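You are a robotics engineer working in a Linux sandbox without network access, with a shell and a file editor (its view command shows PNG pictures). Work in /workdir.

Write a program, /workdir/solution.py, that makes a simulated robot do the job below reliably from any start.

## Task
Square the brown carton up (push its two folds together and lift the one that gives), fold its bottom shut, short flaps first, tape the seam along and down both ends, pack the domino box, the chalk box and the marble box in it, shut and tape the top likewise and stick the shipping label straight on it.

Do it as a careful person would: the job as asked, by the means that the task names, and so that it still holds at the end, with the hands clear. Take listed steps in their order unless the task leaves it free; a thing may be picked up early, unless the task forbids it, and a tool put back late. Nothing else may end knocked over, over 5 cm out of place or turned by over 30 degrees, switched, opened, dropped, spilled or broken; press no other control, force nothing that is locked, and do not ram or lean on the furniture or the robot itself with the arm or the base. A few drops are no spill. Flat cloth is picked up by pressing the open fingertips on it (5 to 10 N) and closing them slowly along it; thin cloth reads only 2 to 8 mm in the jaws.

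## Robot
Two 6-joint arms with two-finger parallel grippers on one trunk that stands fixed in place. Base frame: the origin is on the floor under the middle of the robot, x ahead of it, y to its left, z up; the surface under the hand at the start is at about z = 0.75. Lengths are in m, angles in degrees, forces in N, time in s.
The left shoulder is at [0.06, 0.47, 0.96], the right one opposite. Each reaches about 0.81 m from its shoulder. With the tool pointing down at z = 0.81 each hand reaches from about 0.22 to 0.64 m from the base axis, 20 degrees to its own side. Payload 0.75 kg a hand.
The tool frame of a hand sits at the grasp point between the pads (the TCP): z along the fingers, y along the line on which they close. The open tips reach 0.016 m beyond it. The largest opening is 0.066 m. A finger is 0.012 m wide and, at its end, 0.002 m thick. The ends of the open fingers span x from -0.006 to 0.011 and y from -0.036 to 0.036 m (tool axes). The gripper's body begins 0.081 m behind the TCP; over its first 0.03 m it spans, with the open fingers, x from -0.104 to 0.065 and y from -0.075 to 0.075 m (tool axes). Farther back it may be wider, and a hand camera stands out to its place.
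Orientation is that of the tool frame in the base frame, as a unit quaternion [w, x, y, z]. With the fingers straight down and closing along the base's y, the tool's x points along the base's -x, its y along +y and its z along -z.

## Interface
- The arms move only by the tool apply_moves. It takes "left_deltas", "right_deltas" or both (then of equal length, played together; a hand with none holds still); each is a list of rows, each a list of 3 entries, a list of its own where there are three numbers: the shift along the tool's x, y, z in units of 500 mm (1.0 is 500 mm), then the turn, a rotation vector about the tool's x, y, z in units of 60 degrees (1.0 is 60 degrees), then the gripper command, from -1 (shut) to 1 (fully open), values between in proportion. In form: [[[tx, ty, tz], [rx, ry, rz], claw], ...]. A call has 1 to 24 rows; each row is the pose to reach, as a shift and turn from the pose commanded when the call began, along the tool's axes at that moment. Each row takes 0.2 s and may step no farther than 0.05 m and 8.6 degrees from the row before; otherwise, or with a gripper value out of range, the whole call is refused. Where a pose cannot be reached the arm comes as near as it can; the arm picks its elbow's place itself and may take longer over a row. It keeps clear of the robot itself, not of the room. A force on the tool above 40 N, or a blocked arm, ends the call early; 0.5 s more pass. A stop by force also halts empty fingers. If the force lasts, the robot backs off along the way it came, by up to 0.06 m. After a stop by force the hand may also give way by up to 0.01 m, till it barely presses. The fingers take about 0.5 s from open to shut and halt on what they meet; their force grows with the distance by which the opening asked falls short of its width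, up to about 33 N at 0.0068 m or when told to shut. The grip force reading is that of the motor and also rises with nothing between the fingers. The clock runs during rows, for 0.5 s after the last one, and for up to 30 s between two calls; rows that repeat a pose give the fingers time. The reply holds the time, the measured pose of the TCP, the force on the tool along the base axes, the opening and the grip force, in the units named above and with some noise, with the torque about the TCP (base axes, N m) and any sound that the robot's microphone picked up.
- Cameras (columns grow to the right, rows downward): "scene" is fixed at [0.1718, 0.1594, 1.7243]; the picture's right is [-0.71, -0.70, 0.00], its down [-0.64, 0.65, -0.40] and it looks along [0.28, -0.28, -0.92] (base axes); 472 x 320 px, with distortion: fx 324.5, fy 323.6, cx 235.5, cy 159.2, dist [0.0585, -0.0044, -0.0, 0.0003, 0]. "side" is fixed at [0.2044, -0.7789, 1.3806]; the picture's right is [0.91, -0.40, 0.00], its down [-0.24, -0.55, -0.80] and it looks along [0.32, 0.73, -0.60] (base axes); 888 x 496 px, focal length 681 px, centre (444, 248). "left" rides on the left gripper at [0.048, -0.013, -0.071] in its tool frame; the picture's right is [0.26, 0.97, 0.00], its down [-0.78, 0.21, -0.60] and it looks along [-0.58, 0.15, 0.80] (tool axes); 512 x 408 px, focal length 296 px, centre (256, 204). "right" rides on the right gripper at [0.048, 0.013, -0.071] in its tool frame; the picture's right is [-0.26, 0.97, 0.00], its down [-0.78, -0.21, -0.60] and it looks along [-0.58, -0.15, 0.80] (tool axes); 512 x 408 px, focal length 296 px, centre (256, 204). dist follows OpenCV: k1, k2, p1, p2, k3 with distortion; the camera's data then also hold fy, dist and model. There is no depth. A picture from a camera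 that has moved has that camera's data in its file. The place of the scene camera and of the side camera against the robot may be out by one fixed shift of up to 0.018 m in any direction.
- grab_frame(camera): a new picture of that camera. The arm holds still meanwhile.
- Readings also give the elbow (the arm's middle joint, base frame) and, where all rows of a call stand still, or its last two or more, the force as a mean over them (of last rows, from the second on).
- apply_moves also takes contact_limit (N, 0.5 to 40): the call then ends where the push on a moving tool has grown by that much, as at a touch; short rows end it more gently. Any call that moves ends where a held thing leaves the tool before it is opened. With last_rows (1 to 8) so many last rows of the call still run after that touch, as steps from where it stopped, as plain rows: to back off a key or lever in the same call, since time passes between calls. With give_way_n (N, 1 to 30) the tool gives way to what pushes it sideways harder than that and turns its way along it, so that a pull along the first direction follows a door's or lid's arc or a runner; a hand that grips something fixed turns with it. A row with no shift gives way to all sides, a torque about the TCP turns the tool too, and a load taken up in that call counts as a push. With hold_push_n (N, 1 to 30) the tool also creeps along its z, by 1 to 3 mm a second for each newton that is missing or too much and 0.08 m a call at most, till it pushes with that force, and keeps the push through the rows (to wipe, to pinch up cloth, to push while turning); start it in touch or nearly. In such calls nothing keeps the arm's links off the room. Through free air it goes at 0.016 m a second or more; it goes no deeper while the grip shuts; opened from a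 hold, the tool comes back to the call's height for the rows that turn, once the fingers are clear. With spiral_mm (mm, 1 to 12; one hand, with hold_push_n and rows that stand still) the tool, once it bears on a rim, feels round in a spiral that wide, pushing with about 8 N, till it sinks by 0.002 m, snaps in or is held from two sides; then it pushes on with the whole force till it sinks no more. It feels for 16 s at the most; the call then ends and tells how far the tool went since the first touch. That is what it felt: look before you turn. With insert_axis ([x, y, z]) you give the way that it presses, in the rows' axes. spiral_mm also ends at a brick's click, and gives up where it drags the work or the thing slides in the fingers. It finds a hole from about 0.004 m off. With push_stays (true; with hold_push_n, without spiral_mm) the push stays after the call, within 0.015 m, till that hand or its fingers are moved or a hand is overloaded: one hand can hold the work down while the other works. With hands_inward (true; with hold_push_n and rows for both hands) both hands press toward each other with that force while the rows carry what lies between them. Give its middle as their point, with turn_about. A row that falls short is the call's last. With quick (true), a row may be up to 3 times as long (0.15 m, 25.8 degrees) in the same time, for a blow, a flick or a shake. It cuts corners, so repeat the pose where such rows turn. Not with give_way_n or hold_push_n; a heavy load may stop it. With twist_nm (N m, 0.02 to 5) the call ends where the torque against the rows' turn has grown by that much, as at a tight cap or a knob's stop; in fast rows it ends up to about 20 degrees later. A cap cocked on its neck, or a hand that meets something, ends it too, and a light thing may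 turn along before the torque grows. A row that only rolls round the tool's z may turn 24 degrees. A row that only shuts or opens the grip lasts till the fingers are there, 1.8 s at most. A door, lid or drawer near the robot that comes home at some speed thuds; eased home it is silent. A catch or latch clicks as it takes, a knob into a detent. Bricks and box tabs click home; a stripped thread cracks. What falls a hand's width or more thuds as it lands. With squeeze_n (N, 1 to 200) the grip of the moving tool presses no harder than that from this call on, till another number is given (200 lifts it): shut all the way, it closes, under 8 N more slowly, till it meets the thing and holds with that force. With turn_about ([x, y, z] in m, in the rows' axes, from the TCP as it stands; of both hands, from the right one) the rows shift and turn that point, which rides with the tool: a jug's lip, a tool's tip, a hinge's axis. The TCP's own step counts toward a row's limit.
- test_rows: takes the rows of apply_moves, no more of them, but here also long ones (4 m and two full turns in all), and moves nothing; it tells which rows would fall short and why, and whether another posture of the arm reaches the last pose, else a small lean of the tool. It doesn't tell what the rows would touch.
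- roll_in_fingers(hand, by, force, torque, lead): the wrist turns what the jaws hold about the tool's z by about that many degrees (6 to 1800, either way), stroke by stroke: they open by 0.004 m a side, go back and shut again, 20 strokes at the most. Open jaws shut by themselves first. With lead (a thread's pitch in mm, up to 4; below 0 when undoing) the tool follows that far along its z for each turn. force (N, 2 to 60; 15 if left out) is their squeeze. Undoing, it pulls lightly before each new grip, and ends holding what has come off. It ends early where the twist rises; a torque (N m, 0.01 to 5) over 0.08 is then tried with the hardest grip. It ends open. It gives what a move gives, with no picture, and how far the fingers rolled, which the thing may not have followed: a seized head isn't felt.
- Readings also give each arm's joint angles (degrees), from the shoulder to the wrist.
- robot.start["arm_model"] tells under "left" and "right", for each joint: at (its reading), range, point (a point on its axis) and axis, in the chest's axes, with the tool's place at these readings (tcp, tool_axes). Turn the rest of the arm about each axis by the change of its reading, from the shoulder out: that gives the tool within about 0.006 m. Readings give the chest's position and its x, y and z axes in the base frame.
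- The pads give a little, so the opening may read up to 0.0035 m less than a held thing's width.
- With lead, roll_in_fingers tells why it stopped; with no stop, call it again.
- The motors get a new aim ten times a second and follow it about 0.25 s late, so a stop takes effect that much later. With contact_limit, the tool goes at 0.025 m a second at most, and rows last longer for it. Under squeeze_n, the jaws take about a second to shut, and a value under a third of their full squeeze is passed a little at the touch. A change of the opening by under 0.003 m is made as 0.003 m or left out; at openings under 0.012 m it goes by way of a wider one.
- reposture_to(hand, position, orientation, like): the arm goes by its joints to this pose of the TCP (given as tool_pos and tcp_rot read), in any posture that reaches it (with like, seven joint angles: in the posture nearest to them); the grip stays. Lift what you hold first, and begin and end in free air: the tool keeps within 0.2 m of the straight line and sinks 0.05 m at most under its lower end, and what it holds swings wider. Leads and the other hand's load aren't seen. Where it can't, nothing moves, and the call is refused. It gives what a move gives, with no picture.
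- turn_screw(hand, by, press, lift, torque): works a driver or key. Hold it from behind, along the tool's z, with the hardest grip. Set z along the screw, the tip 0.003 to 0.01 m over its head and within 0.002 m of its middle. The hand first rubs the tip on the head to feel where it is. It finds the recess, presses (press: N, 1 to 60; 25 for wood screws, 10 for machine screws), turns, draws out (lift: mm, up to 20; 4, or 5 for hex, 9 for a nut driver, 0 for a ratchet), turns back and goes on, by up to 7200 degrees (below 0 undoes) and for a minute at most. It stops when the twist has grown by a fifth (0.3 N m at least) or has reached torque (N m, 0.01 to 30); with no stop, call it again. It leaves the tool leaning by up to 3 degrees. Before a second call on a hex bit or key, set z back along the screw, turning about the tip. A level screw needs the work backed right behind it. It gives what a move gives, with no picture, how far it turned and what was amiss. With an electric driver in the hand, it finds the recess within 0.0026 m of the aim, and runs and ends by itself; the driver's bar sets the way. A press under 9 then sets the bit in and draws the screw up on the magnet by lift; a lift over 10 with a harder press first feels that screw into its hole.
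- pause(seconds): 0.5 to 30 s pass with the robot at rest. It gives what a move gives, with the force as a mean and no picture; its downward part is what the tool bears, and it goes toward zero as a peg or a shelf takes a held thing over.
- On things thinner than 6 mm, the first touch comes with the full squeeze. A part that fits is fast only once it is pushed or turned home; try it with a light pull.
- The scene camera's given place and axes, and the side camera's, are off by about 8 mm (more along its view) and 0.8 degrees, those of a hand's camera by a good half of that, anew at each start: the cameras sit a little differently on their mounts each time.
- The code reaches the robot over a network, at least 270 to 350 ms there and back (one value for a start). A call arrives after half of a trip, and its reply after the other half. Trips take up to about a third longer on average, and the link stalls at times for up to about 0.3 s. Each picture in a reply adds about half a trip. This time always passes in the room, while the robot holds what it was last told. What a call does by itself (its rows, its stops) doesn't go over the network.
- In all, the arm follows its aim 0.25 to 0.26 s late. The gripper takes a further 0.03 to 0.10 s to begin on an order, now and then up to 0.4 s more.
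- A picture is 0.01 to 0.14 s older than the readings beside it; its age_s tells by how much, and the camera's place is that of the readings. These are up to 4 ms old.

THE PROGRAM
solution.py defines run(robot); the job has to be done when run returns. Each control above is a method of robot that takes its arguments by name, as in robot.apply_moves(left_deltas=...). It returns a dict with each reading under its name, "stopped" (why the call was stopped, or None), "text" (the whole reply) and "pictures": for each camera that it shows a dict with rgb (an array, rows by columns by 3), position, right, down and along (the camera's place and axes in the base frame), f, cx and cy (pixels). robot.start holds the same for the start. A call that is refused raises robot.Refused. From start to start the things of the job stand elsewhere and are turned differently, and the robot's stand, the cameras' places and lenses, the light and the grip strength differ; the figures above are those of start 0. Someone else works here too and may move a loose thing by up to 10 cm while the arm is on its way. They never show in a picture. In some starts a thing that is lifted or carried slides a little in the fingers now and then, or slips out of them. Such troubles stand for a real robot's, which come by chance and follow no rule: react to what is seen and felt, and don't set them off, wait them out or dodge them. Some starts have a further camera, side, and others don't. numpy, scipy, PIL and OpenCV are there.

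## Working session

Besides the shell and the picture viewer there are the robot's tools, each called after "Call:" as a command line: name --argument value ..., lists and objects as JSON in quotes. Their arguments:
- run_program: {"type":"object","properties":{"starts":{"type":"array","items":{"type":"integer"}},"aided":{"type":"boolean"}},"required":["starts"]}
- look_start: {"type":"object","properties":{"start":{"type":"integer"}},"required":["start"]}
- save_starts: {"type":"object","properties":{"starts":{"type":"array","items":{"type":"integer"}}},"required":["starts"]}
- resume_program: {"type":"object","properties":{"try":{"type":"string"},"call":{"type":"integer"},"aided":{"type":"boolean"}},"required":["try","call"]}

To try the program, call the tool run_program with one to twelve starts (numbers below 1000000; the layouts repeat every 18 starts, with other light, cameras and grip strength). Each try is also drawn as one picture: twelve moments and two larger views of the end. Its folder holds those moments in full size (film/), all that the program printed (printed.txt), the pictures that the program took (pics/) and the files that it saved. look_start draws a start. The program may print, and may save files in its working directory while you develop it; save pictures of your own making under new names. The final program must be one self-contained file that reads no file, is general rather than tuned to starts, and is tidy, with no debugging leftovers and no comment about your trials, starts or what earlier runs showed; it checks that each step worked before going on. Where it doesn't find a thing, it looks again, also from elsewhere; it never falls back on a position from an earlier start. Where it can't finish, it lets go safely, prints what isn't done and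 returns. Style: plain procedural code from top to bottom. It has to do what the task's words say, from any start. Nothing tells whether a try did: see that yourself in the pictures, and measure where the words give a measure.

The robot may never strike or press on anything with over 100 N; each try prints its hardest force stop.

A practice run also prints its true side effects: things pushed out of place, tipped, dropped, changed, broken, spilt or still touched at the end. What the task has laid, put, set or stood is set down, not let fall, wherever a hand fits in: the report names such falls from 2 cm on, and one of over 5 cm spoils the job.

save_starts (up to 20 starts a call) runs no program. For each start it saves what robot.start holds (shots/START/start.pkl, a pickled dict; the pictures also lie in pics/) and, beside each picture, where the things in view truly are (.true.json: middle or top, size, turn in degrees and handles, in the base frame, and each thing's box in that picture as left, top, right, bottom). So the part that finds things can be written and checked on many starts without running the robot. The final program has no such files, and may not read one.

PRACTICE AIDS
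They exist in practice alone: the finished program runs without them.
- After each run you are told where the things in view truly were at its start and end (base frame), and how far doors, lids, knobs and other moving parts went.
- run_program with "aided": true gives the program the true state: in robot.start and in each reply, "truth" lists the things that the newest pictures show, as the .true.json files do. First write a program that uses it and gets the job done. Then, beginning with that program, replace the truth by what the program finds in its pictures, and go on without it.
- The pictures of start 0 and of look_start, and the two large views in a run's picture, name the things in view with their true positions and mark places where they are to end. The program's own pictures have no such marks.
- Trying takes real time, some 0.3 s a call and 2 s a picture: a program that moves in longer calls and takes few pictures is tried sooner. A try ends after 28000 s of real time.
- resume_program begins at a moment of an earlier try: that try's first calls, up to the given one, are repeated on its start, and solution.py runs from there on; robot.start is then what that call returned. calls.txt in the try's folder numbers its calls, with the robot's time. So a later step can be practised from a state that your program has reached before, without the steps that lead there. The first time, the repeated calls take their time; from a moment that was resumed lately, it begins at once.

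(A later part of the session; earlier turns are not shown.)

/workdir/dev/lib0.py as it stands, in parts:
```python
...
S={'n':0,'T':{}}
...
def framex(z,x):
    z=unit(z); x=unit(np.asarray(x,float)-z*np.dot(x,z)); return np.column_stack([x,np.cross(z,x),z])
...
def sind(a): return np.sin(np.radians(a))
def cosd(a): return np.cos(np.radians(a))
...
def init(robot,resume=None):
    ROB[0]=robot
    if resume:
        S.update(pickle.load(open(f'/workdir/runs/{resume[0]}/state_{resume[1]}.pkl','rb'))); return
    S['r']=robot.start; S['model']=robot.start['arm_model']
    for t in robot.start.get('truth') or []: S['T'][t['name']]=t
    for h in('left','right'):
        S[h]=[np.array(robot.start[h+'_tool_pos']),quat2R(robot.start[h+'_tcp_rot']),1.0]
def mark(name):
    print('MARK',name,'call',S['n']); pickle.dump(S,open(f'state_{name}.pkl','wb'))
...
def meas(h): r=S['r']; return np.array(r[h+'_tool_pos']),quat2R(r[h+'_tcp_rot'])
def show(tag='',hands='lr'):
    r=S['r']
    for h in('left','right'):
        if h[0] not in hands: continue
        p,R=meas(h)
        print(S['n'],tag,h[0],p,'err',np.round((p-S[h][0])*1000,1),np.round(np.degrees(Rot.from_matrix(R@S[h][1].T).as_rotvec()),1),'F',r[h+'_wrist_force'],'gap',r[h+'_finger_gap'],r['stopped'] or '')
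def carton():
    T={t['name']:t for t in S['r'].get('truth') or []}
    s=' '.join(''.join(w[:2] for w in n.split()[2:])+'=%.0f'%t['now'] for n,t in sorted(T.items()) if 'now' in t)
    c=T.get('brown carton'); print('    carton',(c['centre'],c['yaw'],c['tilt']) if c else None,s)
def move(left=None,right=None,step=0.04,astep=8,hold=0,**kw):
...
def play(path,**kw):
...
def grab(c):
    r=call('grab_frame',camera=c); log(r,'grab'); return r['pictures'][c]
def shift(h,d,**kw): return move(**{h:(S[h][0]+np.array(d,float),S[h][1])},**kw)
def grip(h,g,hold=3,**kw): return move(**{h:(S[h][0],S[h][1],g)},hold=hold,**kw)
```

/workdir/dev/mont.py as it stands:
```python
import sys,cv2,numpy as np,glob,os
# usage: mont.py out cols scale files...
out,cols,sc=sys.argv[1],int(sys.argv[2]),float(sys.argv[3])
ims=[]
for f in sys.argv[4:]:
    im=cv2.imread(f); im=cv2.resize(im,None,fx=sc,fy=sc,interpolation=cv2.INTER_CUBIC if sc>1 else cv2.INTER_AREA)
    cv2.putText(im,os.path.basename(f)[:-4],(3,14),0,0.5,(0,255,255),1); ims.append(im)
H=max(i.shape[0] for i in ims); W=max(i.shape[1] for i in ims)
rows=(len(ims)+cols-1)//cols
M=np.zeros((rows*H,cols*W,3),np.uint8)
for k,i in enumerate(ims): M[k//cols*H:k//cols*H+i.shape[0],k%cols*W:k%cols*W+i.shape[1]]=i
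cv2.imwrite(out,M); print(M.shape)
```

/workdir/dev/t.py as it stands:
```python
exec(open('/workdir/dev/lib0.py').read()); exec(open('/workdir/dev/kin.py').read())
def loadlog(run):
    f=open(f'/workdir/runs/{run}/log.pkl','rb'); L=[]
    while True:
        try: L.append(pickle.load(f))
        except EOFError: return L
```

Call:
run_program --starts '[1,19]' --aided true

```text
start 1: the program ran to its end; ended at 18 s after 16 calls; force stops 0; side effects: none; picture: runs/006_start1/film.png
truly, at the start (base frame, m): domino box middle [0.273, 0.247, 0.773], turned -98.0 degrees; brown carton inside top [0.317, -0.008, 0.828], turned -90.0 degrees; chalk box middle [0.361, 0.214, 0.77], turned -91.0 degrees; marble box middle [0.375, 0.323, 0.778], turned -87.0 degrees; shipping label middle [0.487, 0.228, 0.831], turned -95.0 degrees; brown carton left wall middle [0.362, 0.027, 0.758], turned to 2.0 degrees (shut 90.0, open 0.0); brown carton front bottom flap middle [0.273, -0.009, 0.752], turned to 0.0 degrees (shut 90.0, open 0.0); brown carton left bottom flap middle [0.277, 0.027, 0.758], turned to 0.0 degrees (shut 90.0, open 0.0); brown carton back wall middle [0.363, -0.158, 0.761], turned to 178.0 degrees (shut 90.0, open 0.0); brown carton front top flap middle [0.451, -0.008, 0.752], turned to 0.0 degrees (shut 90.0, open 0.0); brown carton left top flap middle [0.447, 0.028, 0.758], turned to 0.0 degrees (shut 90.0, open 0.0); brown carton back bottom flap middle [0.274, -0.158, 0.761], turned to 0.0 degrees (shut 90.0, open 0.0); brown carton back top flap middle [0.452, -0.157, 0.761], turned to 0.0 degrees (shut 90.0, open 0.0); black packing board middle [0.391, 0.272, 0.753], turned -95.0 degrees; brown carton right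 wall middle [0.363, -0.193, 0.754], turned to 2.0 degrees (shut 90.0, open 0.0); brown carton right bottom flap middle [0.278, -0.194, 0.754], turned to -0.0 degrees (shut 90.0, open 0.0)
truly, at the end (base frame, m): domino box middle [0.273, 0.247, 0.773], turned -98.0 degrees; brown carton inside top [0.317, -0.008, 0.828], turned -90.0 degrees; chalk box middle [0.361, 0.214, 0.77], turned -91.0 degrees; marble box middle [0.375, 0.323, 0.778], turned -87.0 degrees; shipping label middle [0.487, 0.228, 0.831], turned -95.0 degrees; red tape gun middle [0.358, -0.389, 0.785], turned 10.0 degrees; black packing board middle [0.391, 0.272, 0.753], turned -95.0 degrees; green side board middle [0.359, -0.403, 0.753], turned -90.0 degrees; label feeder middle [0.513, 0.226, 0.793], turned -95.0 degrees; brown carton right bottom flap middle [0.278, -0.194, 0.754], turned to -0.0 degrees (shut 90.0, open 0.0); brown carton right wall middle [0.363, -0.193, 0.754], turned to 2.0 degrees (shut 90.0, open 0.0); brown carton back bottom flap middle [0.274, -0.158, 0.761], turned to 0.0 degrees (shut 90.0, open 0.0); brown carton back wall middle [0.363, -0.158, 0.761], turned to 178.0 degrees (shut 90.0, open 0.0); brown carton right top flap middle [0.448, -0.193, 0.754], turned to -0.0 degrees (shut 90.0, open 0.0); brown carton left wall middle [0.362, 0.027, 0.758], turned to 2.0 degrees (shut 90.0, open 0.0); brown carton back top flap middle [0.452, -0.157, 0.761], turned to 0.0 degrees (shut 90.0, open 0.0)
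truly, parts that move: brown carton left wall turns from 90 (shut) to 0 (open) degrees: 2 at the start, 2 to 2 on the way, 2 at the end; brown carton front bottom flap turns from 90 (shut) to 0 (open) degrees: 0 at the start, 0 to 0 on the way, 0 at the end; brown carton left bottom flap turns from 90 (shut) to 0 (open) degrees: 0 at the start, 0 to 0 on the way, 0 at the end; brown carton back wall turns from 90 (shut) to 0 (open) degrees: 178 at the start, 178 to 178 on the way, 178 at the end; brown carton front top flap turns from 90 (shut) to 0 (open) degrees: 0 at the start, 0 to 0 on the way, 0 at the end; brown carton left top flap turns from 90 (shut) to 0 (open) degrees: 0 at the start, 0 to 0 on the way, 0 at the end; brown carton back bottom flap turns from 90 (shut) to 0 (open) degrees: 0 at the start, 0 to 0 on the way, 0 at the end; brown carton back top flap turns from 90 (shut) to 0 (open) degrees: 0 at the start, 0 to 0 on the way, 0 at the end
{'name': 'red tape gun', 'centre': [0.358, -0.389, 0.785], 'size': [0.307, 0.125, 0.058], 'yaw': 10.0, 'tilt': 0, 'foot_top_z': [0.756, 0.814], 'handles': [[0.269, -0.422, 0.785]]}
   >> ["right hand out of reach, approached as far as the arm can: row 9 (row 9: the arm would meet the robot's body; short by 0.011 m and 6.0 degrees)"]
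7 pre r [ 0.2455 -0.4192  0.8593] err [2.  7.3 8.8] [ 0.3  6.3 -0.8] F [7.3, 0.6, -1.0] gap 0.0659 
   >> ["right hand out of reach, approached as far as the arm can: row 1 (row 1: the arm would meet the robot's body; short by 0.019 m and 0.0 degrees)"]
9 at r [ 0.2466 -0.419   0.8596] err [-42.1  -0.5  74.6] [ 0.3  5.9 -0.7] F [3.6, 1.8, 1.0] gap 0.0659 
12 grip r [ 0.2464 -0.4187  0.8593] err [-42.3  -0.2  74.3] [ 0.7  5.9 -0.5] F [3.0, 1.4, -1.9] gap 0.0 
{'name': 'red tape gun', 'centre': [0.358, -0.389, 0.785], 'size': [0.307, 0.125, 0.058], 'yaw': 10.0, 'tilt': 0, 'foot_top_z': [0.756, 0.814], 'handles': [[0.269, -0.422, 0.785]]}
MARK grip call 13
14 up r [ 0.2602 -0.4203  1.0021] err [-28.5  -1.8  67.1] [ 0.2  6.7 -0.5] F [1.8, 1.2, -3.7] gap 0.0 
{'name': 'red tape gun', 'centre': [0.358, -0.389, 0.785], 'size': [0.307, 0.125, 0.058], 'yaw': 10.0, 'tilt': 0, 'foot_top_z': [0.756, 0.814], 'handles': [[0.269, -0.422, 0.785]]}
MARK up call 16

start 19: the program crashed; ended at 13 s after 7 calls; force stops 1, the hardest at 43 N; side effects: parcel right is still touched; parcel left is still touched; picture: runs/006_start19/film.png
truly, at the start (base frame, m): brown carton middle [0.362, -0.008, 0.752], turned -90.0 degrees; domino box middle [0.273, 0.247, 0.773], turned -98.0 degrees; brown carton inside top [0.317, -0.008, 0.828], turned -90.0 degrees; chalk box middle [0.361, 0.214, 0.77], turned -91.0 degrees; marble box middle [0.375, 0.323, 0.778], turned -87.0 degrees; shipping label middle [0.487, 0.228, 0.831], turned -95.0 degrees; black packing board middle [0.391, 0.272, 0.753], turned -95.0 degrees; brown carton front bottom flap middle [0.273, -0.009, 0.752], turned to 0.0 degrees (shut 90.0, open 0.0); brown carton left bottom flap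 middle [0.277, 0.027, 0.758], turned to 0.0 degrees (shut 90.0, open 0.0); brown carton back bottom flap middle [0.274, -0.158, 0.761], turned to 0.0 degrees (shut 90.0, open 0.0); brown carton left wall middle [0.362, 0.027, 0.758], turned to 2.0 degrees (shut 90.0, open 0.0); brown carton back wall middle [0.363, -0.158, 0.761], turned to 178.0 degrees (shut 90.0, open 0.0); label feeder middle [0.513, 0.226, 0.793], turned -95.0 degrees; brown carton left top flap middle [0.447, 0.028, 0.758], turned to 0.0 degrees (shut 90.0, open 0.0); brown carton front top flap middle [0.451, -0.008, 0.752], turned to 0.0 degrees (shut 90.0, open 0.0); brown carton back top flap middle [0.452, -0.157, 0.761], turned to 0.0 degrees (shut 90.0, open 0.0)
truly, at the end (base frame, m): brown carton middle [0.366, 0.005, 0.776], turned -89.0 degrees; domino box middle [0.273, 0.247, 0.773], turned -98.0 degrees; brown carton inside top [0.321, 0.021, 0.851], turned -89.0 degrees; chalk box middle [0.361, 0.214, 0.77], turned -91.0 degrees; marble box middle [0.375, 0.323, 0.778], turned -87.0 degrees; shipping label middle [0.487, 0.228, 0.831], turned -95.0 degrees; brown carton left wall middle [0.366, 0.041, 0.775], turned to 2.0 degrees (shut 90.0, open 0.0); brown carton back wall middle [0.369, -0.139, 0.818], turned to 178.0 degrees (shut 90.0, open 0.0); brown carton left top flap middle [0.451, 0.042, 0.775], turned to 0.0 degrees (shut 90.0, open 0.0); brown carton left bottom flap middle [0.281, 0.039, 0.775], turned to 0.0 degrees (shut 90.0, open 0.0); brown carton back bottom flap middle [0.28, -0.141, 0.818], turned to 0.0 degrees (shut 90.0, open 0.0); brown carton back top flap middle [0.458, -0.138, 0.818], turned to -0.0 degrees (shut 90.0, open 0.0); brown carton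 front top flap middle [0.455, 0.006, 0.776], turned to 0.2 degrees (shut 90.0, open 0.0); brown carton front bottom flap middle [0.277, 0.003, 0.776], turned to -0.0 degrees (shut 90.0, open 0.0); black packing board middle [0.391, 0.272, 0.753], turned -95.0 degrees; red tape gun middle [0.358, -0.389, 0.785], turned 10.0 degrees
truly, parts that move: brown carton front bottom flap turns from 90 (shut) to 0 (open) degrees: 0 at the start, 0 to 0 on the way, -0 at the end; brown carton left bottom flap turns from 90 (shut) to 0 (open) degrees: 0 at the start, 0 to 0 on the way, 0 at the end; brown carton back bottom flap turns from 90 (shut) to 0 (open) degrees: 0 at the start, 0 to 0 on the way, 0 at the end; brown carton left wall turns from 90 (shut) to 0 (open) degrees: 2 at the start, 2 to 2 on the way, 2 at the end; brown carton back wall turns from 90 (shut) to 0 (open) degrees: 178 at the start, 178 to 178 on the way, 178 at the end; brown carton left top flap turns from 90 (shut) to 0 (open) degrees: 0 at the start, 0 to 0 on the way, 0 at the end; brown carton front top flap turns from 90 (shut) to 0 (open) degrees: 0 at the start, 0 to 0.2 on the way, 0.2 at the end; brown carton back top flap turns from 90 (shut) to 0 (open) degrees: 0 at the start, 0 to 0 on the way, -0 at the end
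 1.0, 2.7] gap 0.066 
4  l [0.3644 0.1159 0.7676] err [2.9 8.5 2.2] [ 0.7 -0.1  0.2] F [-7.4, 14.9, 7.9] gap 0.066 
4  r [ 0.3641 -0.2332  0.7772] err [ 0.1 -3.3  3.7] [ 0.5  0.3 -0.5] F [-6.5, -8.8, 4.9] gap 0.066 
    carton ([0.363, -0.002, 0.752], -90.0, 0) babofl=0 batofl=0 bawa=178 frbofl=0 frtofl=0 lebofl=0 letofl=0 lewa=2
5 30 l [0.3649 0.1163 0.7675] err [3.4 8.9 2.1] [0.9 0.1 0.7] F [-6.7, 15.7, 10.3] gap 0.066 
5 30 r [ 0.3617 -0.2256  0.8372] err [ -2.3 -20.6 -17.4] [-2.7  2.1 -0.4] F [-1.6, -22.2, -1.3] gap 0.0661 
    carton ([0.363, 0.0, 0.769], -90.0, 9) babofl=0 batofl=0 bawa=178 frbofl=0 frtofl=0 lebofl=0 letofl=0 lewa=2
   >> ['stops so far: 1, the hardest at 43 N', 'stopped in row 7 (right hand): the force on the tool passed its limit at 43 N (the readings are from after the stop); the commanded pose is now the measured one']
6 60 l [0.3657 0.1211 0.7682] err [0. 0. 0.] [0. 0. 0.] F [-4.2, 3.9, 0.3] gap 0.066 stopped in row 7 (right hand): the force on the tool passed its limit at 43 N (the readings are from after the stop); the commanded pose is now the measured one
6 60 r [ 0.3698 -0.2181  0.8618] err [0. 0. 0.] [0. 0. 0.] F [2.1, 0.7, 2.0] gap 0.066 stopped in row 7 (right hand): the force on the tool passed its limit at 43 N (the readings are from after the stop); the commanded pose is now the measured one
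    carton ([0.366, 0.005, 0.776], -89.0, 13) babofl=0 batofl=-0 bawa=178 frbofl=-0 frtofl=0 lebofl=0 letofl=0 lewa=2
Traceback (most recent call last):
  File "solution.py", line 155, in run
    (expA if os.getcwd().endswith('start1') else expB)(robot)
    ~~~~~~~~~~~~~~~~~~~~~~~~~~~~~~~~~~~~~~~~~~~~~~~~~~^^^^^^^
  File "solution.py", line 126, in expB
    play({'left':[(*p[0],1) for p in P],'right':[(*p[1],1) for p in P]}); show(a1); carton()
    ~~~~^^^^^^^^^^^^^^^^^^^^^^^^^^^^^^^^^^^^^^^^^^^^^^^^^^^^^^^^^^^^^^^^
  File "solution.py", line 65, in play
    r=call('apply_moves',**a,**kw)
  File "solution.py", line 30, in call
    r=getattr(ROB[0],name)(**kw); S['n']+=1
Refused: row 1 steps farther than a row can; nothing moved
```

```bash
cd /workdir; cd runs/006_start1/pics; ls *.png | tr '\n' ' '; python3 ../../../dev/mont.py ../../../v/m.png 3 1.2 $(ls *_right.png | grep -v 000_ | head -3)
```

```text
000_left.png 000_right.png 000_scene.png 000_side.png 002_right.png 004_right.png 007_right.png 009_right.png 011_right.png 012_side.png 015_right.png 018_right.png 019_side.png (490, 1842, 3)
```

View /workdir/v/m.png

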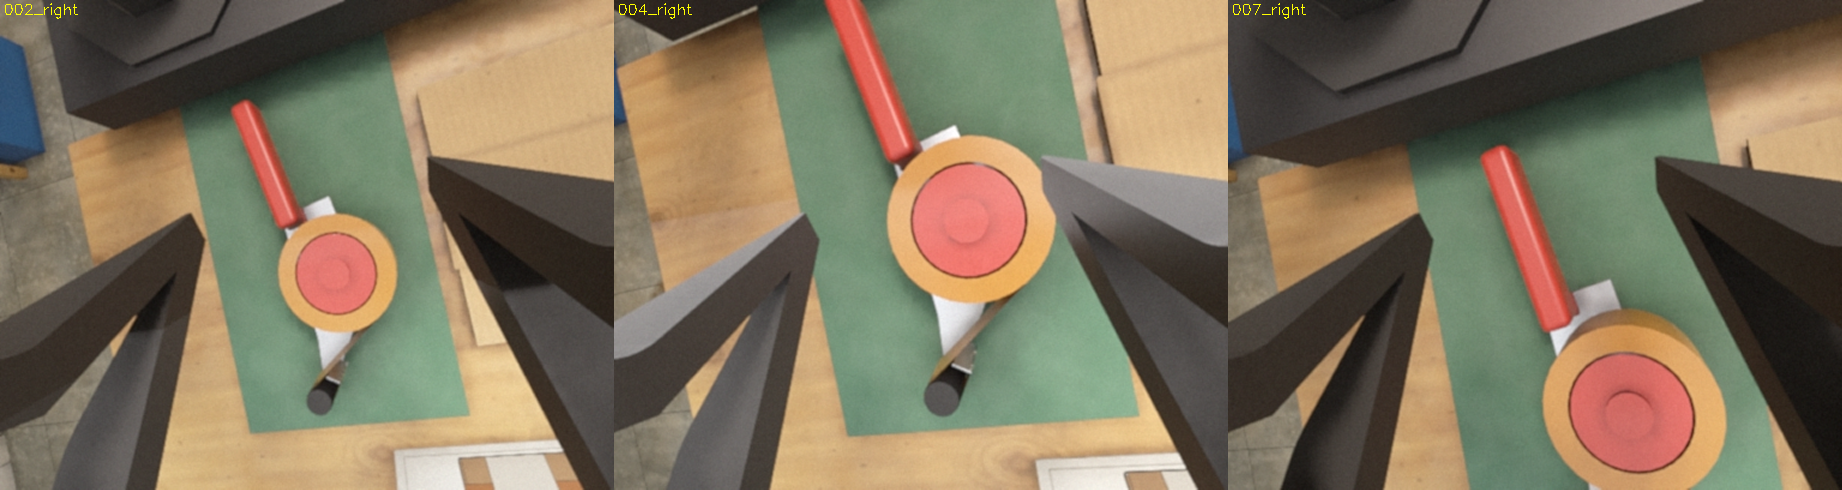

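```bash
cd /workdir; cat > dev/vis0.py <<'E'
def camR(c): return np.column_stack([c['right'],c['down'],c['along']])
def project(c,P):
    q=(np.asarray(P,float)-c['position'])@camR(c); x=q[...,0]/q[...,2]; y=q[...,1]/q[...,2]
    if 'dist' in c:
        k=c['dist']; r2=x*x+y*y; s=1+k[0]*r2+k[1]*r2*r2+k[4]*r2**3
        x,y=x*s+2*k[2]*x*y+k[3]*(r2+2*x*x),y*s+k[2]*(r2+2*y*y)+2*k[3]*x*y
    return np.stack([c['cx']+c['f']*x,c['cy']+c.get('fy',c['f'])*y],-1)
def ray(c,px):
    px=np.asarray(px,float); K=np.array([[c['f'],0,c['cx']],[0,c.get('fy',c['f']),c['cy']],[0,0,1]])
    n=cv2.undistortPoints(px.reshape(-1,1,2),K,np.array(c.get('dist',np.zeros(5)),float)).reshape(px.shape)
    return np.concatenate([n,np.ones(px.shape[:-1]+(1,))],-1)@camR(c).T
def on_plane(c,px,z):
    d=ray(c,px); return c['position']+d*((z-c['position'][2])/d[...,2])[...,None]
def rectify(c,O,a,b,na,nb,res):
    i,j=np.meshgrid(np.arange(na),np.arange(nb))
    P=O+i[...,None]*res*np.array(a)+j[...,None]*res*np.array(b); m=project(c,P).astype(np.float32)
    return cv2.remap(c['rgb'],m[...,0],m[...,1],cv2.INTER_CUBIC)
E
echo "exec(open('/workdir/dev/vis0.py').read())" >> dev/t.py
python3 - <<'E'
exec(open('/workdir/dev/t.py').read())
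from scipy.optimize import least_squares
L=[e for e in loadlog('006_start1') if e['pictures'] and 'right' in e['pictures']]
c=dict(L[1]['pictures']['right']); print(c['position'],c['along'])
# green board: corner pixels and points on its long edges (from the montage, scale 1.2)
def mk(x):
    d=dict(c); R=Rot.from_rotvec(x[:3]).as_matrix()@camR(c); d['right'],d['down'],d['along']=R.T; d['position']=c['position']+x[3:]; return d
px=lambda x,y:np.array([(x-614)/1.2,y/1.2])
def res(x):
    d=mk(x); a=on_plane(d,px(847,436),.756); b=on_plane(d,px(1139,416),.756); e=on_plane(d,px(759,0),.756); f=on_plane(d,px(1056,0),.756)
    return np.r_[a[0]-.559,a[1]+.523,b[0]-.559,b[1]+.283,e[1]+.523,f[1]+.283,x[3:]*0.05,x[:3]*0.005]
s=least_squares(res,np.zeros(6)); print(np.degrees(s.x[:3]),s.x[3:],s.fun); d=mk(s.x)
G=np.array([0.358,-0.389,0]); a=np.array([cosd(10),sind(10),0]); b=np.cross(Z,a)
out=[]
for z in(0.814,0.785,0.759):
    im=np.ascontiguousarray(rectify(d,G+Z*z-a*0.17+b*0.07,a,-b,1360,560,0.00025)[:,:,::-1])
    for k in range(0,1360,80): cv2.line(im,(k,0),(k,560),(255,255,0),1); cv2.putText(im,str(k//4-170),(k+2,12),0,0.4,(0,0,0))
    for k in range(40,560,80): cv2.line(im,(0,k),(1360,k),(255,255,0),1); cv2.putText(im,str(70-k//4),(2,k-2),0,0.4,(0,0,0))
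    out.append(im)
cv2.imwrite('v/m.png',np.vstack(out[:2]))
E
```

```text
[ 0.4011 -0.357   1.0427] [ 0.0045 -0.1295 -0.9916]
[-6.357   0.2382  0.8108] [0.0008 0.0073 0.0011] [-0.0001  0.      0.0001  0.     -0.     -0.      0.      0.0004  0.0001 -0.0006  0.      0.0001]
```

View /workdir/v/m.png

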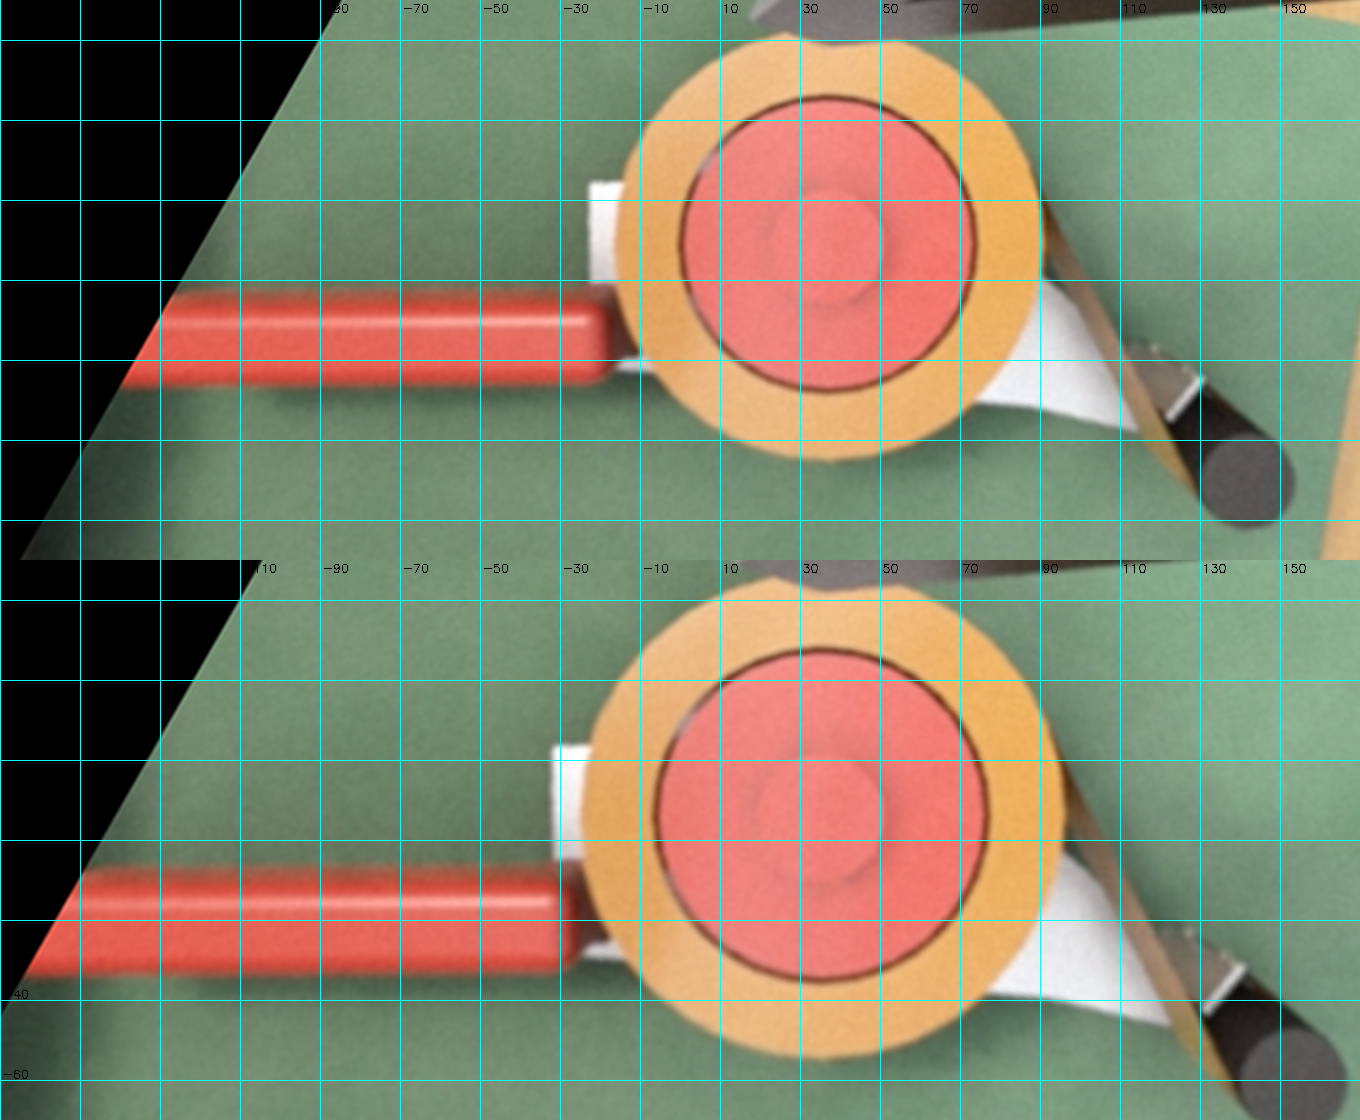

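```bash
cd /workdir
cat > dev/e5.py <<'E'
def at(pt,R,off): return (np.array(pt)-R@np.array(off),R)
def settle(h,p,R,n=1):
    for k in range(n):
        pm,Rm=meas(h); move(**{h:(S[h][0]+(p-pm)*0.8,R)})
def expB(robot):
    c=S['T']['brown carton inside']; C=np.array(c['top']); C[2]=0.75
    u=-np.array([cosd(c['yaw']),sind(c['yaw']),0]); v=np.cross(u,Z); C=C+v*0.0445
    def RL(t): return framex(-Z*cosd(t)-u*sind(t),u)
    def RR(t): return framex(-Z*cosd(t)-u*sind(t),-u)
    TL=[-0.006,0,0.016]; TR=[-0.006,0,0.016]
    pl=C+u*0.120; pr=C-u*0.270
    move(left=at(pl+Z*0.1,RL(18),TL),right=at(pr+Z*0.1,RR(10),TR))
    move(left=at(pl+Z*0.0,RL(18),TL),right=at(pr+Z*0.002,RR(10),TR),step=0.025); show()
    pl=pl-u*0.010; pr=pr+u*0.022
    move(left=at(pl+Z*0.0,RL(18),TL),right=at(pr+Z*0.002,RR(10),TR),step=0.005); show(); carton()
    def pose(a,follow=True):
        sh=0.15*(cosd(45)-cosd(np.clip(a if follow else 90,45,90)))
        t=np.interp(a,[30,85],[18,50]); hgt=np.interp(a,[35,60],[0,0.02])
        L=at(pl-u*sh-u*hgt/np.tan(np.radians(max(a,30)))+Z*hgt,RL(t),TL)
        t=np.interp(a,[10,90],[10,28])
        Rr=at(pr-u*sh+u*0.15*(1-cosd(a))+Z*(0.15*sind(a)+np.interp(a,[0,10,30,80],[0.012,0.012,0.005,-0.005])),RR(t),[-0.006,0,0.008])
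        return L,Rr
    for a0,a1 in((0,15),(15,30),(30,60),(60,90)):
        P=[pose(a) for a in np.arange(a0+3,a1+1,3)]
        play({'left':[(*p[0],1) for p in P],'right':[(*p[1],1) for p in P]}); show(a1); carton()
    grab('scene'); grab('right'); mark('a90')
    move(left=(S['left'][0]+u*0.1+Z*0.08,S['left'][1])); show('','r'); carton()
    a=90
    for top in (110,125,140):
        play({'right':[(*pose(b,False)[1],1) for b in np.arange(a+5,top+1,5)]})
        show(top,'r'); carton()
        a=top-55
        play({'right':[(*pose(b,False)[1],1) for b in np.arange(top-5,a-1,-5)]}); print(' back',a,end=''); carton()
    grab('scene')
ROLLER=np.array([-0.1915,-0.0335,0])
def gunR(n,t):
    a=-Z*cosd(n)+t*sind(n); b=-Z*sind(n)-t*cosd(n); return np.column_stack([-a,b,-np.cross(a,b)])
def gun(): g=S['T']['red tape gun']; print('    gun',g['centre'],g['yaw'],g['tilt'],g.get('handles'),[n for n in S['T'] if 'tape' in n])
def expA(robot):
    G=np.array([0.358,-0.389,0.785]); a=np.array([cosd(10),sind(10),0]); b=np.cross(Z,a)
    P=G-a*0.05-b*0.017-Z*0.004; R=framex(-Z,-a)
    move(right=(P+Z*0.12,R),left=([0.37,0.07,0.85],framex(-Z-Y*0.6,Y))); move(right=(P+Z*0.04,R),left=([0.37,0.06,0.768],framex(-Z-Y*0.6,Y)),step=0.02);  show('pre'); grab('right')
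    move(right=(P-Z*0.004,R),step=0.02); show('at','r')
    grip('right',-1,hold=4); show('grip','r'); grab('right'); gun()
    mark('grip')
    shift('right',Z*0.15,step=0.02); show('up','r'); grab('right'); gun()
    shift('right',Z*0.12+X*0.03)
    move(right=at([0.36,-0.22,0.86],gunR(-20,Y),ROLLER)); show('hang','r'); grab('right'); grab('left'); grab('side'); gun()
    mark('hang')
    move(right=at([0.36,-0.22,0.79],gunR(-20,Y),ROLLER),step=0.02); show('low','r'); gun()
    for k in range(8):
        shift('right',-Z*0.006); show('down','r'); gun()
        if S['r']['right_wrist_force'][2]>8: break
    grab('left'); mark('touch')
    for k in range(3):
        shift('right',Y*0.04,step=0.008); show('run','r'); gun(); carton()
    grab('left'); grab('side'); grab('right'); grab('scene'); mark('run')
    shift('right',Z*0.04,step=0.008); show('lift','r'); gun(); carton(); grab('left'); grab('side')
def run(robot):
    init(robot)
    (expA if os.getcwd().endswith('start1') else expB)(robot)
E
cat dev/lib0.py dev/kin.py dev/e5.py > solution.py
```

```text
(no output)
```

Call:
run_program --starts '[1,19]' --aided true

```text
start 1: the program ran to its end; ended at 40 s after 33 calls; force stops 0; side effects: parcel left is still touched; parcel gun is still touched; picture: runs/007_start1/film.png
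truly, at the start (base frame, m): domino box middle [0.273, 0.247, 0.773], turned -98.0 degrees; brown carton inside top [0.317, -0.008, 0.828], turned -90.0 degrees; chalk box middle [0.361, 0.214, 0.77], turned -91.0 degrees; marble box middle [0.375, 0.323, 0.778], turned -87.0 degrees; shipping label middle [0.487, 0.228, 0.831], turned -95.0 degrees; brown carton left wall middle [0.362, 0.027, 0.758], turned to 2.0 degrees (shut 90.0, open 0.0); brown carton front bottom flap middle [0.273, -0.009, 0.752], turned to 0.0 degrees (shut 90.0, open 0.0); brown carton left bottom flap middle [0.277, 0.027, 0.758], turned to 0.0 degrees (shut 90.0, open 0.0); brown carton back wall middle [0.363, -0.158, 0.761], turned to 178.0 degrees (shut 90.0, open 0.0); brown carton front top flap middle [0.451, -0.008, 0.752], turned to 0.0 degrees (shut 90.0, open 0.0); brown carton left top flap middle [0.447, 0.028, 0.758], turned to 0.0 degrees (shut 90.0, open 0.0); brown carton back bottom flap middle [0.274, -0.158, 0.761], turned to 0.0 degrees (shut 90.0, open 0.0); brown carton back top flap middle [0.452, -0.157, 0.761], turned to 0.0 degrees (shut 90.0, open 0.0); black packing board middle [0.391, 0.272, 0.753], turned -95.0 degrees; brown carton right wall middle [0.363, -0.193, 0.754], turned to 2.0 degrees (shut 90.0, open 0.0); brown carton right bottom flap middle [0.278, -0.194, 0.754], turned to -0.0 degrees (shut 90.0, open 0.0)
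truly, at the end (base frame, m): brown carton middle [0.366, -0.016, 0.752], turned -90.0 degrees; domino box middle [0.273, 0.247, 0.773], turned -98.0 degrees; brown carton inside top [0.321, -0.016, 0.828], turned -90.0 degrees; chalk box middle [0.361, 0.214, 0.77], turned -91.0 degrees; marble box middle [0.375, 0.323, 0.778], turned -87.0 degrees; shipping label middle [0.487, 0.228, 0.831], turned -95.0 degrees; brown carton left wall middle [0.366, 0.019, 0.758], turned to 2.0 degrees (shut 90.0, open 0.0); red tape gun middle [0.363, -0.278, 0.898], turned -10.0 degrees; brown carton left top flap middle [0.451, 0.019, 0.758], turned to 0.0 degrees (shut 90.0, open 0.0); brown carton left bottom flap middle [0.281, 0.019, 0.758], turned to 0.0 degrees (shut 90.0, open 0.0); brown carton front top flap middle [0.455, -0.016, 0.752], turned to 0.0 degrees (shut 90.0, open 0.0); brown carton front bottom flap middle [0.277, -0.016, 0.752], turned to 0.0 degrees (shut 90.0, open 0.0); brown carton right wall middle [0.366, -0.201, 0.754], turned to 2.0 degrees (shut 90.0, open 0.0); brown carton back bottom flap middle [0.278, -0.166, 0.761], turned to 0.0 degrees (shut 90.0, open 0.0); brown carton back wall middle [0.366, -0.166, 0.761], turned to 178.0 degrees (shut 90.0, open 0.0); black packing board middle [0.391, 0.272, 0.753], turned -95.0 degrees
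truly, parts that move: brown carton left wall turns from 90 (shut) to 0 (open) degrees: 2 at the start, 2 to 2 on the way, 2 at the end; brown carton front bottom flap turns from 90 (shut) to 0 (open) degrees: 0 at the start, 0 to 0 on the way, 0 at the end; brown carton left bottom flap turns from 90 (shut) to 0 (open) degrees: 0 at the start, 0 to 0 on the way, 0 at the end; brown carton back wall turns from 90 (shut) to 0 (open) degrees: 178 at the start, 178 to 178 on the way, 178 at the end; brown carton front top flap turns from 90 (shut) to 0 (open) degrees: 0 at the start, 0 to 0 on the way, 0 at the end; brown carton left top flap turns from 90 (shut) to 0 (open) degrees: 0 at the start, 0 to 0 on the way, 0 at the end; brown carton back bottom flap turns from 90 (shut) to 0 (open) degrees: 0 at the start, 0 to 0 on the way, 0 at the end; brown carton back top flap turns from 90 (shut) to 0 (open) degrees: 0 at the start, 0 to 0 on the way, 0 at the end
] gap 0.0217 
    gun [0.408, -0.314, 0.958] -13.0 98 [[0.326, -0.292, 1.002]] ['red tape gun']
19 down r [ 0.3694 -0.3189  0.9736] err [   9.4 -132.9   22.2] [-36.9   3.6  39.1] F [-0.4, 1.8, 1.0] gap 0.0217 
    gun [0.409, -0.316, 0.952] -13.0 99 [[0.327, -0.295, 0.997]] ['red tape gun']
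20 down r [ 0.3715 -0.3223  0.9689] err [  11.5 -136.3   23.5] [-36.9   3.6  39.1] F [0.2, 1.0, 1.7] gap 0.0217 
    gun [0.411, -0.319, 0.947] -12.0 99 [[0.33, -0.298, 0.992]] ['red tape gun']
21 down r [ 0.3722 -0.3251  0.9645] err [  12.2 -139.1   25.1] [-37.    3.6  39. ] F [-0.8, 1.6, 1.1] gap 0.0217 
    gun [0.411, -0.322, 0.943] -12.0 99 [[0.33, -0.301, 0.988]] ['red tape gun']
22 down r [ 0.3725 -0.3289  0.9593] err [  12.5 -142.9   25.9] [-37.    3.6  39.2] F [-0.1, 1.6, 1.4] gap 0.0217 
    gun [0.411, -0.325, 0.938] -12.0 99 [[0.33, -0.304, 0.983]] ['red tape gun']
MARK touch call 23
24 run r [ 0.3502 -0.3081  0.9369] err [  -9.8 -162.1    3.5] [-37.1   3.6  39.1] F [0.7, -0.3, 2.6] gap 0.0217 
    gun [0.389, -0.304, 0.917] -11.0 99 [[0.307, -0.283, 0.962]] ['red tape gun']
    carton ([0.366, -0.016, 0.752], -90.0, 0) bawa=178 frbofl=0 frtofl=0 lebofl=0 letofl=0 lewa=2 ribofl=-0 riwa=2
25 run r [ 0.3275 -0.2851  0.9167] err [ -32.5 -179.1  -16.7] [-37.4   2.9  39.5] F [1.0, 2.0, 2.6] gap 0.0217 
    gun [0.365, -0.279, 0.898] -10.0 100 [[0.283, -0.261, 0.943]] ['red tape gun']
    carton ([0.366, -0.016, 0.752], -90.0, 0) babofl=0 bawa=178 frbofl=0 frtofl=0 lebofl=0 letofl=0 lewa=2 ribofl=-0 riwa=2
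   >> ['right hand out of reach, approached as far as the arm can: row 1 (row 1: joint 4 at its end (1 is at the shoulder); short by 0.008 m and 0.0 degrees)']
26 run r [ 0.3272 -0.2849  0.9165] err [ -32.8 -218.9  -16.9] [-37.5   2.8  39.8] F [0.1, 1.8, 3.0] gap 0.0217 
    gun [0.365, -0.279, 0.898] -10.0 100 [[0.283, -0.261, 0.942]] ['red tape gun']
    carton ([0.366, -0.016, 0.752], -90.0, 0) babofl=0 bawa=178 frbofl=0 frtofl=0 lebofl=0 letofl=0 lewa=2 ribofl=-0 riwa=2
MARK run call 30
   >> ['right hand out of reach, approached as far as the arm can: row 2 (row 2: joint 4 at its end (1 is at the shoulder); short by 0.007 m and 0.0 degrees)']
31 lift r [ 0.3251 -0.2842  0.9161] err [ -34.9 -218.2  -57.3] [-38.5   3.3  40.1] F [1.5, -1.6, -7.5] gap 0.0217 
    gun [0.363, -0.278, 0.898] -10.0 99 [[0.281, -0.26, 0.942]] ['red tape gun']
    carton ([0.366, -0.016, 0.752], -90.0, 0) babofl=0 bawa=178 frbofl=0 frtofl=0 lebofl=0 letofl=0 lewa=2 ribofl=-0 riwa=2

start 19: the program ran to its end; ended at 39 s after 17 calls; force stops 0; side effects: none; picture: runs/007_start19/film.png
truly, at the start (base frame, m): brown carton middle [0.362, -0.008, 0.752], turned -90.0 degrees; domino box middle [0.273, 0.247, 0.773], turned -98.0 degrees; brown carton inside top [0.317, -0.008, 0.828], turned -90.0 degrees; chalk box middle [0.361, 0.214, 0.77], turned -91.0 degrees; marble box middle [0.375, 0.323, 0.778], turned -87.0 degrees; shipping label middle [0.487, 0.228, 0.831], turned -95.0 degrees; black packing board middle [0.391, 0.272, 0.753], turned -95.0 degrees; brown carton front bottom flap middle [0.273, -0.009, 0.752], turned to 0.0 degrees (shut 90.0, open 0.0); brown carton left bottom flap middle [0.277, 0.027, 0.758], turned to 0.0 degrees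 (shut 90.0, open 0.0); brown carton back bottom flap middle [0.274, -0.158, 0.761], turned to 0.0 degrees (shut 90.0, open 0.0); brown carton left wall middle [0.362, 0.027, 0.758], turned to 2.0 degrees (shut 90.0, open 0.0); brown carton back wall middle [0.363, -0.158, 0.761], turned to 178.0 degrees (shut 90.0, open 0.0); label feeder middle [0.513, 0.226, 0.793], turned -95.0 degrees; brown carton left top flap middle [0.447, 0.028, 0.758], turned to 0.0 degrees (shut 90.0, open 0.0); brown carton front top flap middle [0.451, -0.008, 0.752], turned to 0.0 degrees (shut 90.0, open 0.0); brown carton back top flap middle [0.452, -0.157, 0.761], turned to 0.0 degrees (shut 90.0, open 0.0)
truly, at the end (base frame, m): brown carton middle [0.362, -0.023, 0.752], turned -88.0 degrees; domino box middle [0.273, 0.247, 0.773], turned -98.0 degrees; brown carton inside top [0.317, -0.025, 0.828], turned -88.0 degrees; chalk box middle [0.361, 0.214, 0.77], turned -91.0 degrees; marble box middle [0.375, 0.323, 0.778], turned -87.0 degrees; shipping label middle [0.487, 0.228, 0.831], turned -95.0 degrees; brown carton left wall middle [0.361, 0.012, 0.758], turned to 2.0 degrees (shut 90.0, open 0.0); brown carton back wall middle [0.366, -0.173, 0.761], turned to 178.0 degrees (shut 90.0, open 0.0); brown carton left top flap middle [0.446, 0.014, 0.758], turned to 0.0 degrees (shut 90.0, open 0.0); brown carton left bottom flap middle [0.276, 0.009, 0.758], turned to 0.0 degrees (shut 90.0, open 0.0); brown carton back top flap middle [0.455, -0.171, 0.761], turned to 0.0 degrees (shut 90.0, open 0.0); brown carton back bottom flap middle [0.277, -0.176, 0.761], turned to 0.0 degrees (shut 90.0, open 0.0); black packing board middle [0.391, 0.272, 0.753], turned -95.0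 degrees; brown carton front top flap middle [0.451, -0.021, 0.752], turned to 0.0 degrees (shut 90.0, open 0.0); brown carton front bottom flap middle [0.273, -0.026, 0.752], turned to 0.0 degrees (shut 90.0, open 0.0); red tape gun middle [0.358, -0.391, 0.785], turned 10.0 degrees
truly, parts that move: brown carton front bottom flap turns from 90 (shut) to 0 (open) degrees: 0 at the start, 0 to 0 on the way, 0 at the end; brown carton left bottom flap turns from 90 (shut) to 0 (open) degrees: 0 at the start, 0 to 0 on the way, 0 at the end; brown carton back bottom flap turns from 90 (shut) to 0 (open) degrees: 0 at the start, 0 to 0 on the way, 0 at the end; brown carton left wall turns from 90 (shut) to 0 (open) degrees: 2 at the start, 2 to 2 on the way, 2 at the end; brown carton back wall turns from 90 (shut) to 0 (open) degrees: 178 at the start, 178 to 178 on the way, 178 at the end; brown carton left top flap turns from 90 (shut) to 0 (open) degrees: 0 at the start, 0 to 0 on the way, 0 at the end; brown carton front top flap turns from 90 (shut) to 0 (open) degrees: 0 at the start, 0 to 0 on the way, 0 at the end; brown carton back top flap turns from 90 (shut) to 0 (open) degrees: 0 at the start, 0 to 0 on the way, 0 at the end
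201 0.769 ] err [3.7 7.4 5.6] [ 0.6 -0.5 -0.2] F [-7.8, 16.7, 14.8] gap 0.066 
4 15 r [ 0.3563 -0.2586  0.7982] err [-5.2 -3.4 -9.9] [-0.4  1.8 -0.1] F [0.0, -0.9, -4.6] gap 0.066 
    carton ([0.362, 0.001, 0.753], -90.0, 0) babofl=0 batofl=0 bawa=178 frbofl=0 frtofl=0 lebofl=0 letofl=0 lewa=2
5 30 l [0.3649 0.1199 0.769 ] err [3.4 7.2 5.6] [ 0.7 -0.5 -0.4] F [-6.4, 16.0, 12.8] gap 0.066 
5 30 r [ 0.357  -0.2422  0.829 ] err [ -4.5  -2.5 -10.2] [-0.4  1.5 -0.2] F [-0.2, -0.7, -4.4] gap 0.066 
    carton ([0.362, 0.001, 0.753], -90.0, 1) babofl=0 batofl=0 bawa=178 frbofl=0 frtofl=0 lebofl=0 letofl=0 lewa=2
6 60 l [0.3622 0.0768 0.7811] err [0.7 3.2 1.5] [ 0.6 -0.5 -0.1] F [-4.2, 4.2, 3.0] gap 0.066 
6 60 r [ 0.3594 -0.2169  0.8859] err [-2.1 -2.1 -2.6] [ 0.4  0.6 -0.2] F [-3.0, -3.1, -2.8] gap 0.066 
    carton ([0.361, -0.014, 0.752], -89.0, 0) babofl=0 batofl=0 bawa=178 frbofl=0 frtofl=0 lebofl=0 letofl=0 lewa=2
7 90 l [0.3626 0.0134 0.7802] err [1.1 1.4 4.5] [-0.1 -0.3  0. ] F [-3.4, 4.4, 5.3] gap 0.066 
7 90 r [ 0.3602 -0.2145  0.909 ] err [-1.3 -0.9  4.1] [ 1.  -0.2  0. ] F [-5.1, -6.1, -0.8] gap 0.066 
    carton ([0.362, -0.023, 0.752], -88.0, 0) babofl=0 batofl=0 bawa=178 frbofl=0 frtofl=0 lebofl=0 letofl=0 lewa=2
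MARK a90 call 9
10  r [ 0.3601 -0.214   0.9092] err [-1.4 -0.4  4.3] [ 1.1 -0.1  0. ] F [-3.3, -5.6, 0.0] gap 0.066 
    carton ([0.362, -0.023, 0.752], -88.0, 0) babofl=0 batofl=0 bawa=178 frbofl=0 frtofl=0 lebofl=0 letofl=0 lewa=2
11 110 r [ 0.362  -0.1639  0.9001] err [ 0.5 -1.6  4.3] [ 0.8 -0.2  0.1] F [-4.1, -6.8, -0.8] gap 0.066 
    carton ([0.362, -0.023, 0.752], -88.0, 0) babofl=0 batofl=0 bawa=178 frbofl=0 frtofl=0 lebofl=0 letofl=0 lewa=2
 back 55    carton ([0.362, -0.023, 0.752], -88.0, 0) babofl=0 bawa=178 frbofl=0 frtofl=0 lebofl=0 letofl=0 lewa=2
13 125 r [ 0.3631 -0.1289  0.883 ] err [ 1.6 -1.3  5.2] [ 0.4  0.1 -0.1] F [-5.4, -9.3, 0.5] gap 0.066 
    carton ([0.362, -0.023, 0.752], -88.0, 0) babofl=0 batofl=0 bawa=178 frbofl=0 frtofl=0 lebofl=0 letofl=0 lewa=2
 back 70    carton ([0.362, -0.023, 0.752], -88.0, 0) babofl=0 batofl=0 bawa=178 frbofl=0 frtofl=0 lebofl=0 letofl=0 lewa=2
15 140 r [ 0.3621 -0.0995  0.8562] err [ 0.6 -0.8  4.9] [ 0.4 -0.2  0.3] F [-5.3, -9.3, -0.3] gap 0.066 
    carton ([0.362, -0.023, 0.752], -88.0, 0) babofl=0 batofl=0 bawa=178 frbofl=0 frtofl=0 lebofl=0 letofl=0 lewa=2
 back 85    carton ([0.362, -0.023, 0.752], -88.0, 0) babofl=0 batofl=0 bawa=178 frbofl=0 frtofl=0 lebofl=0 letofl=0 lewa=2
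```

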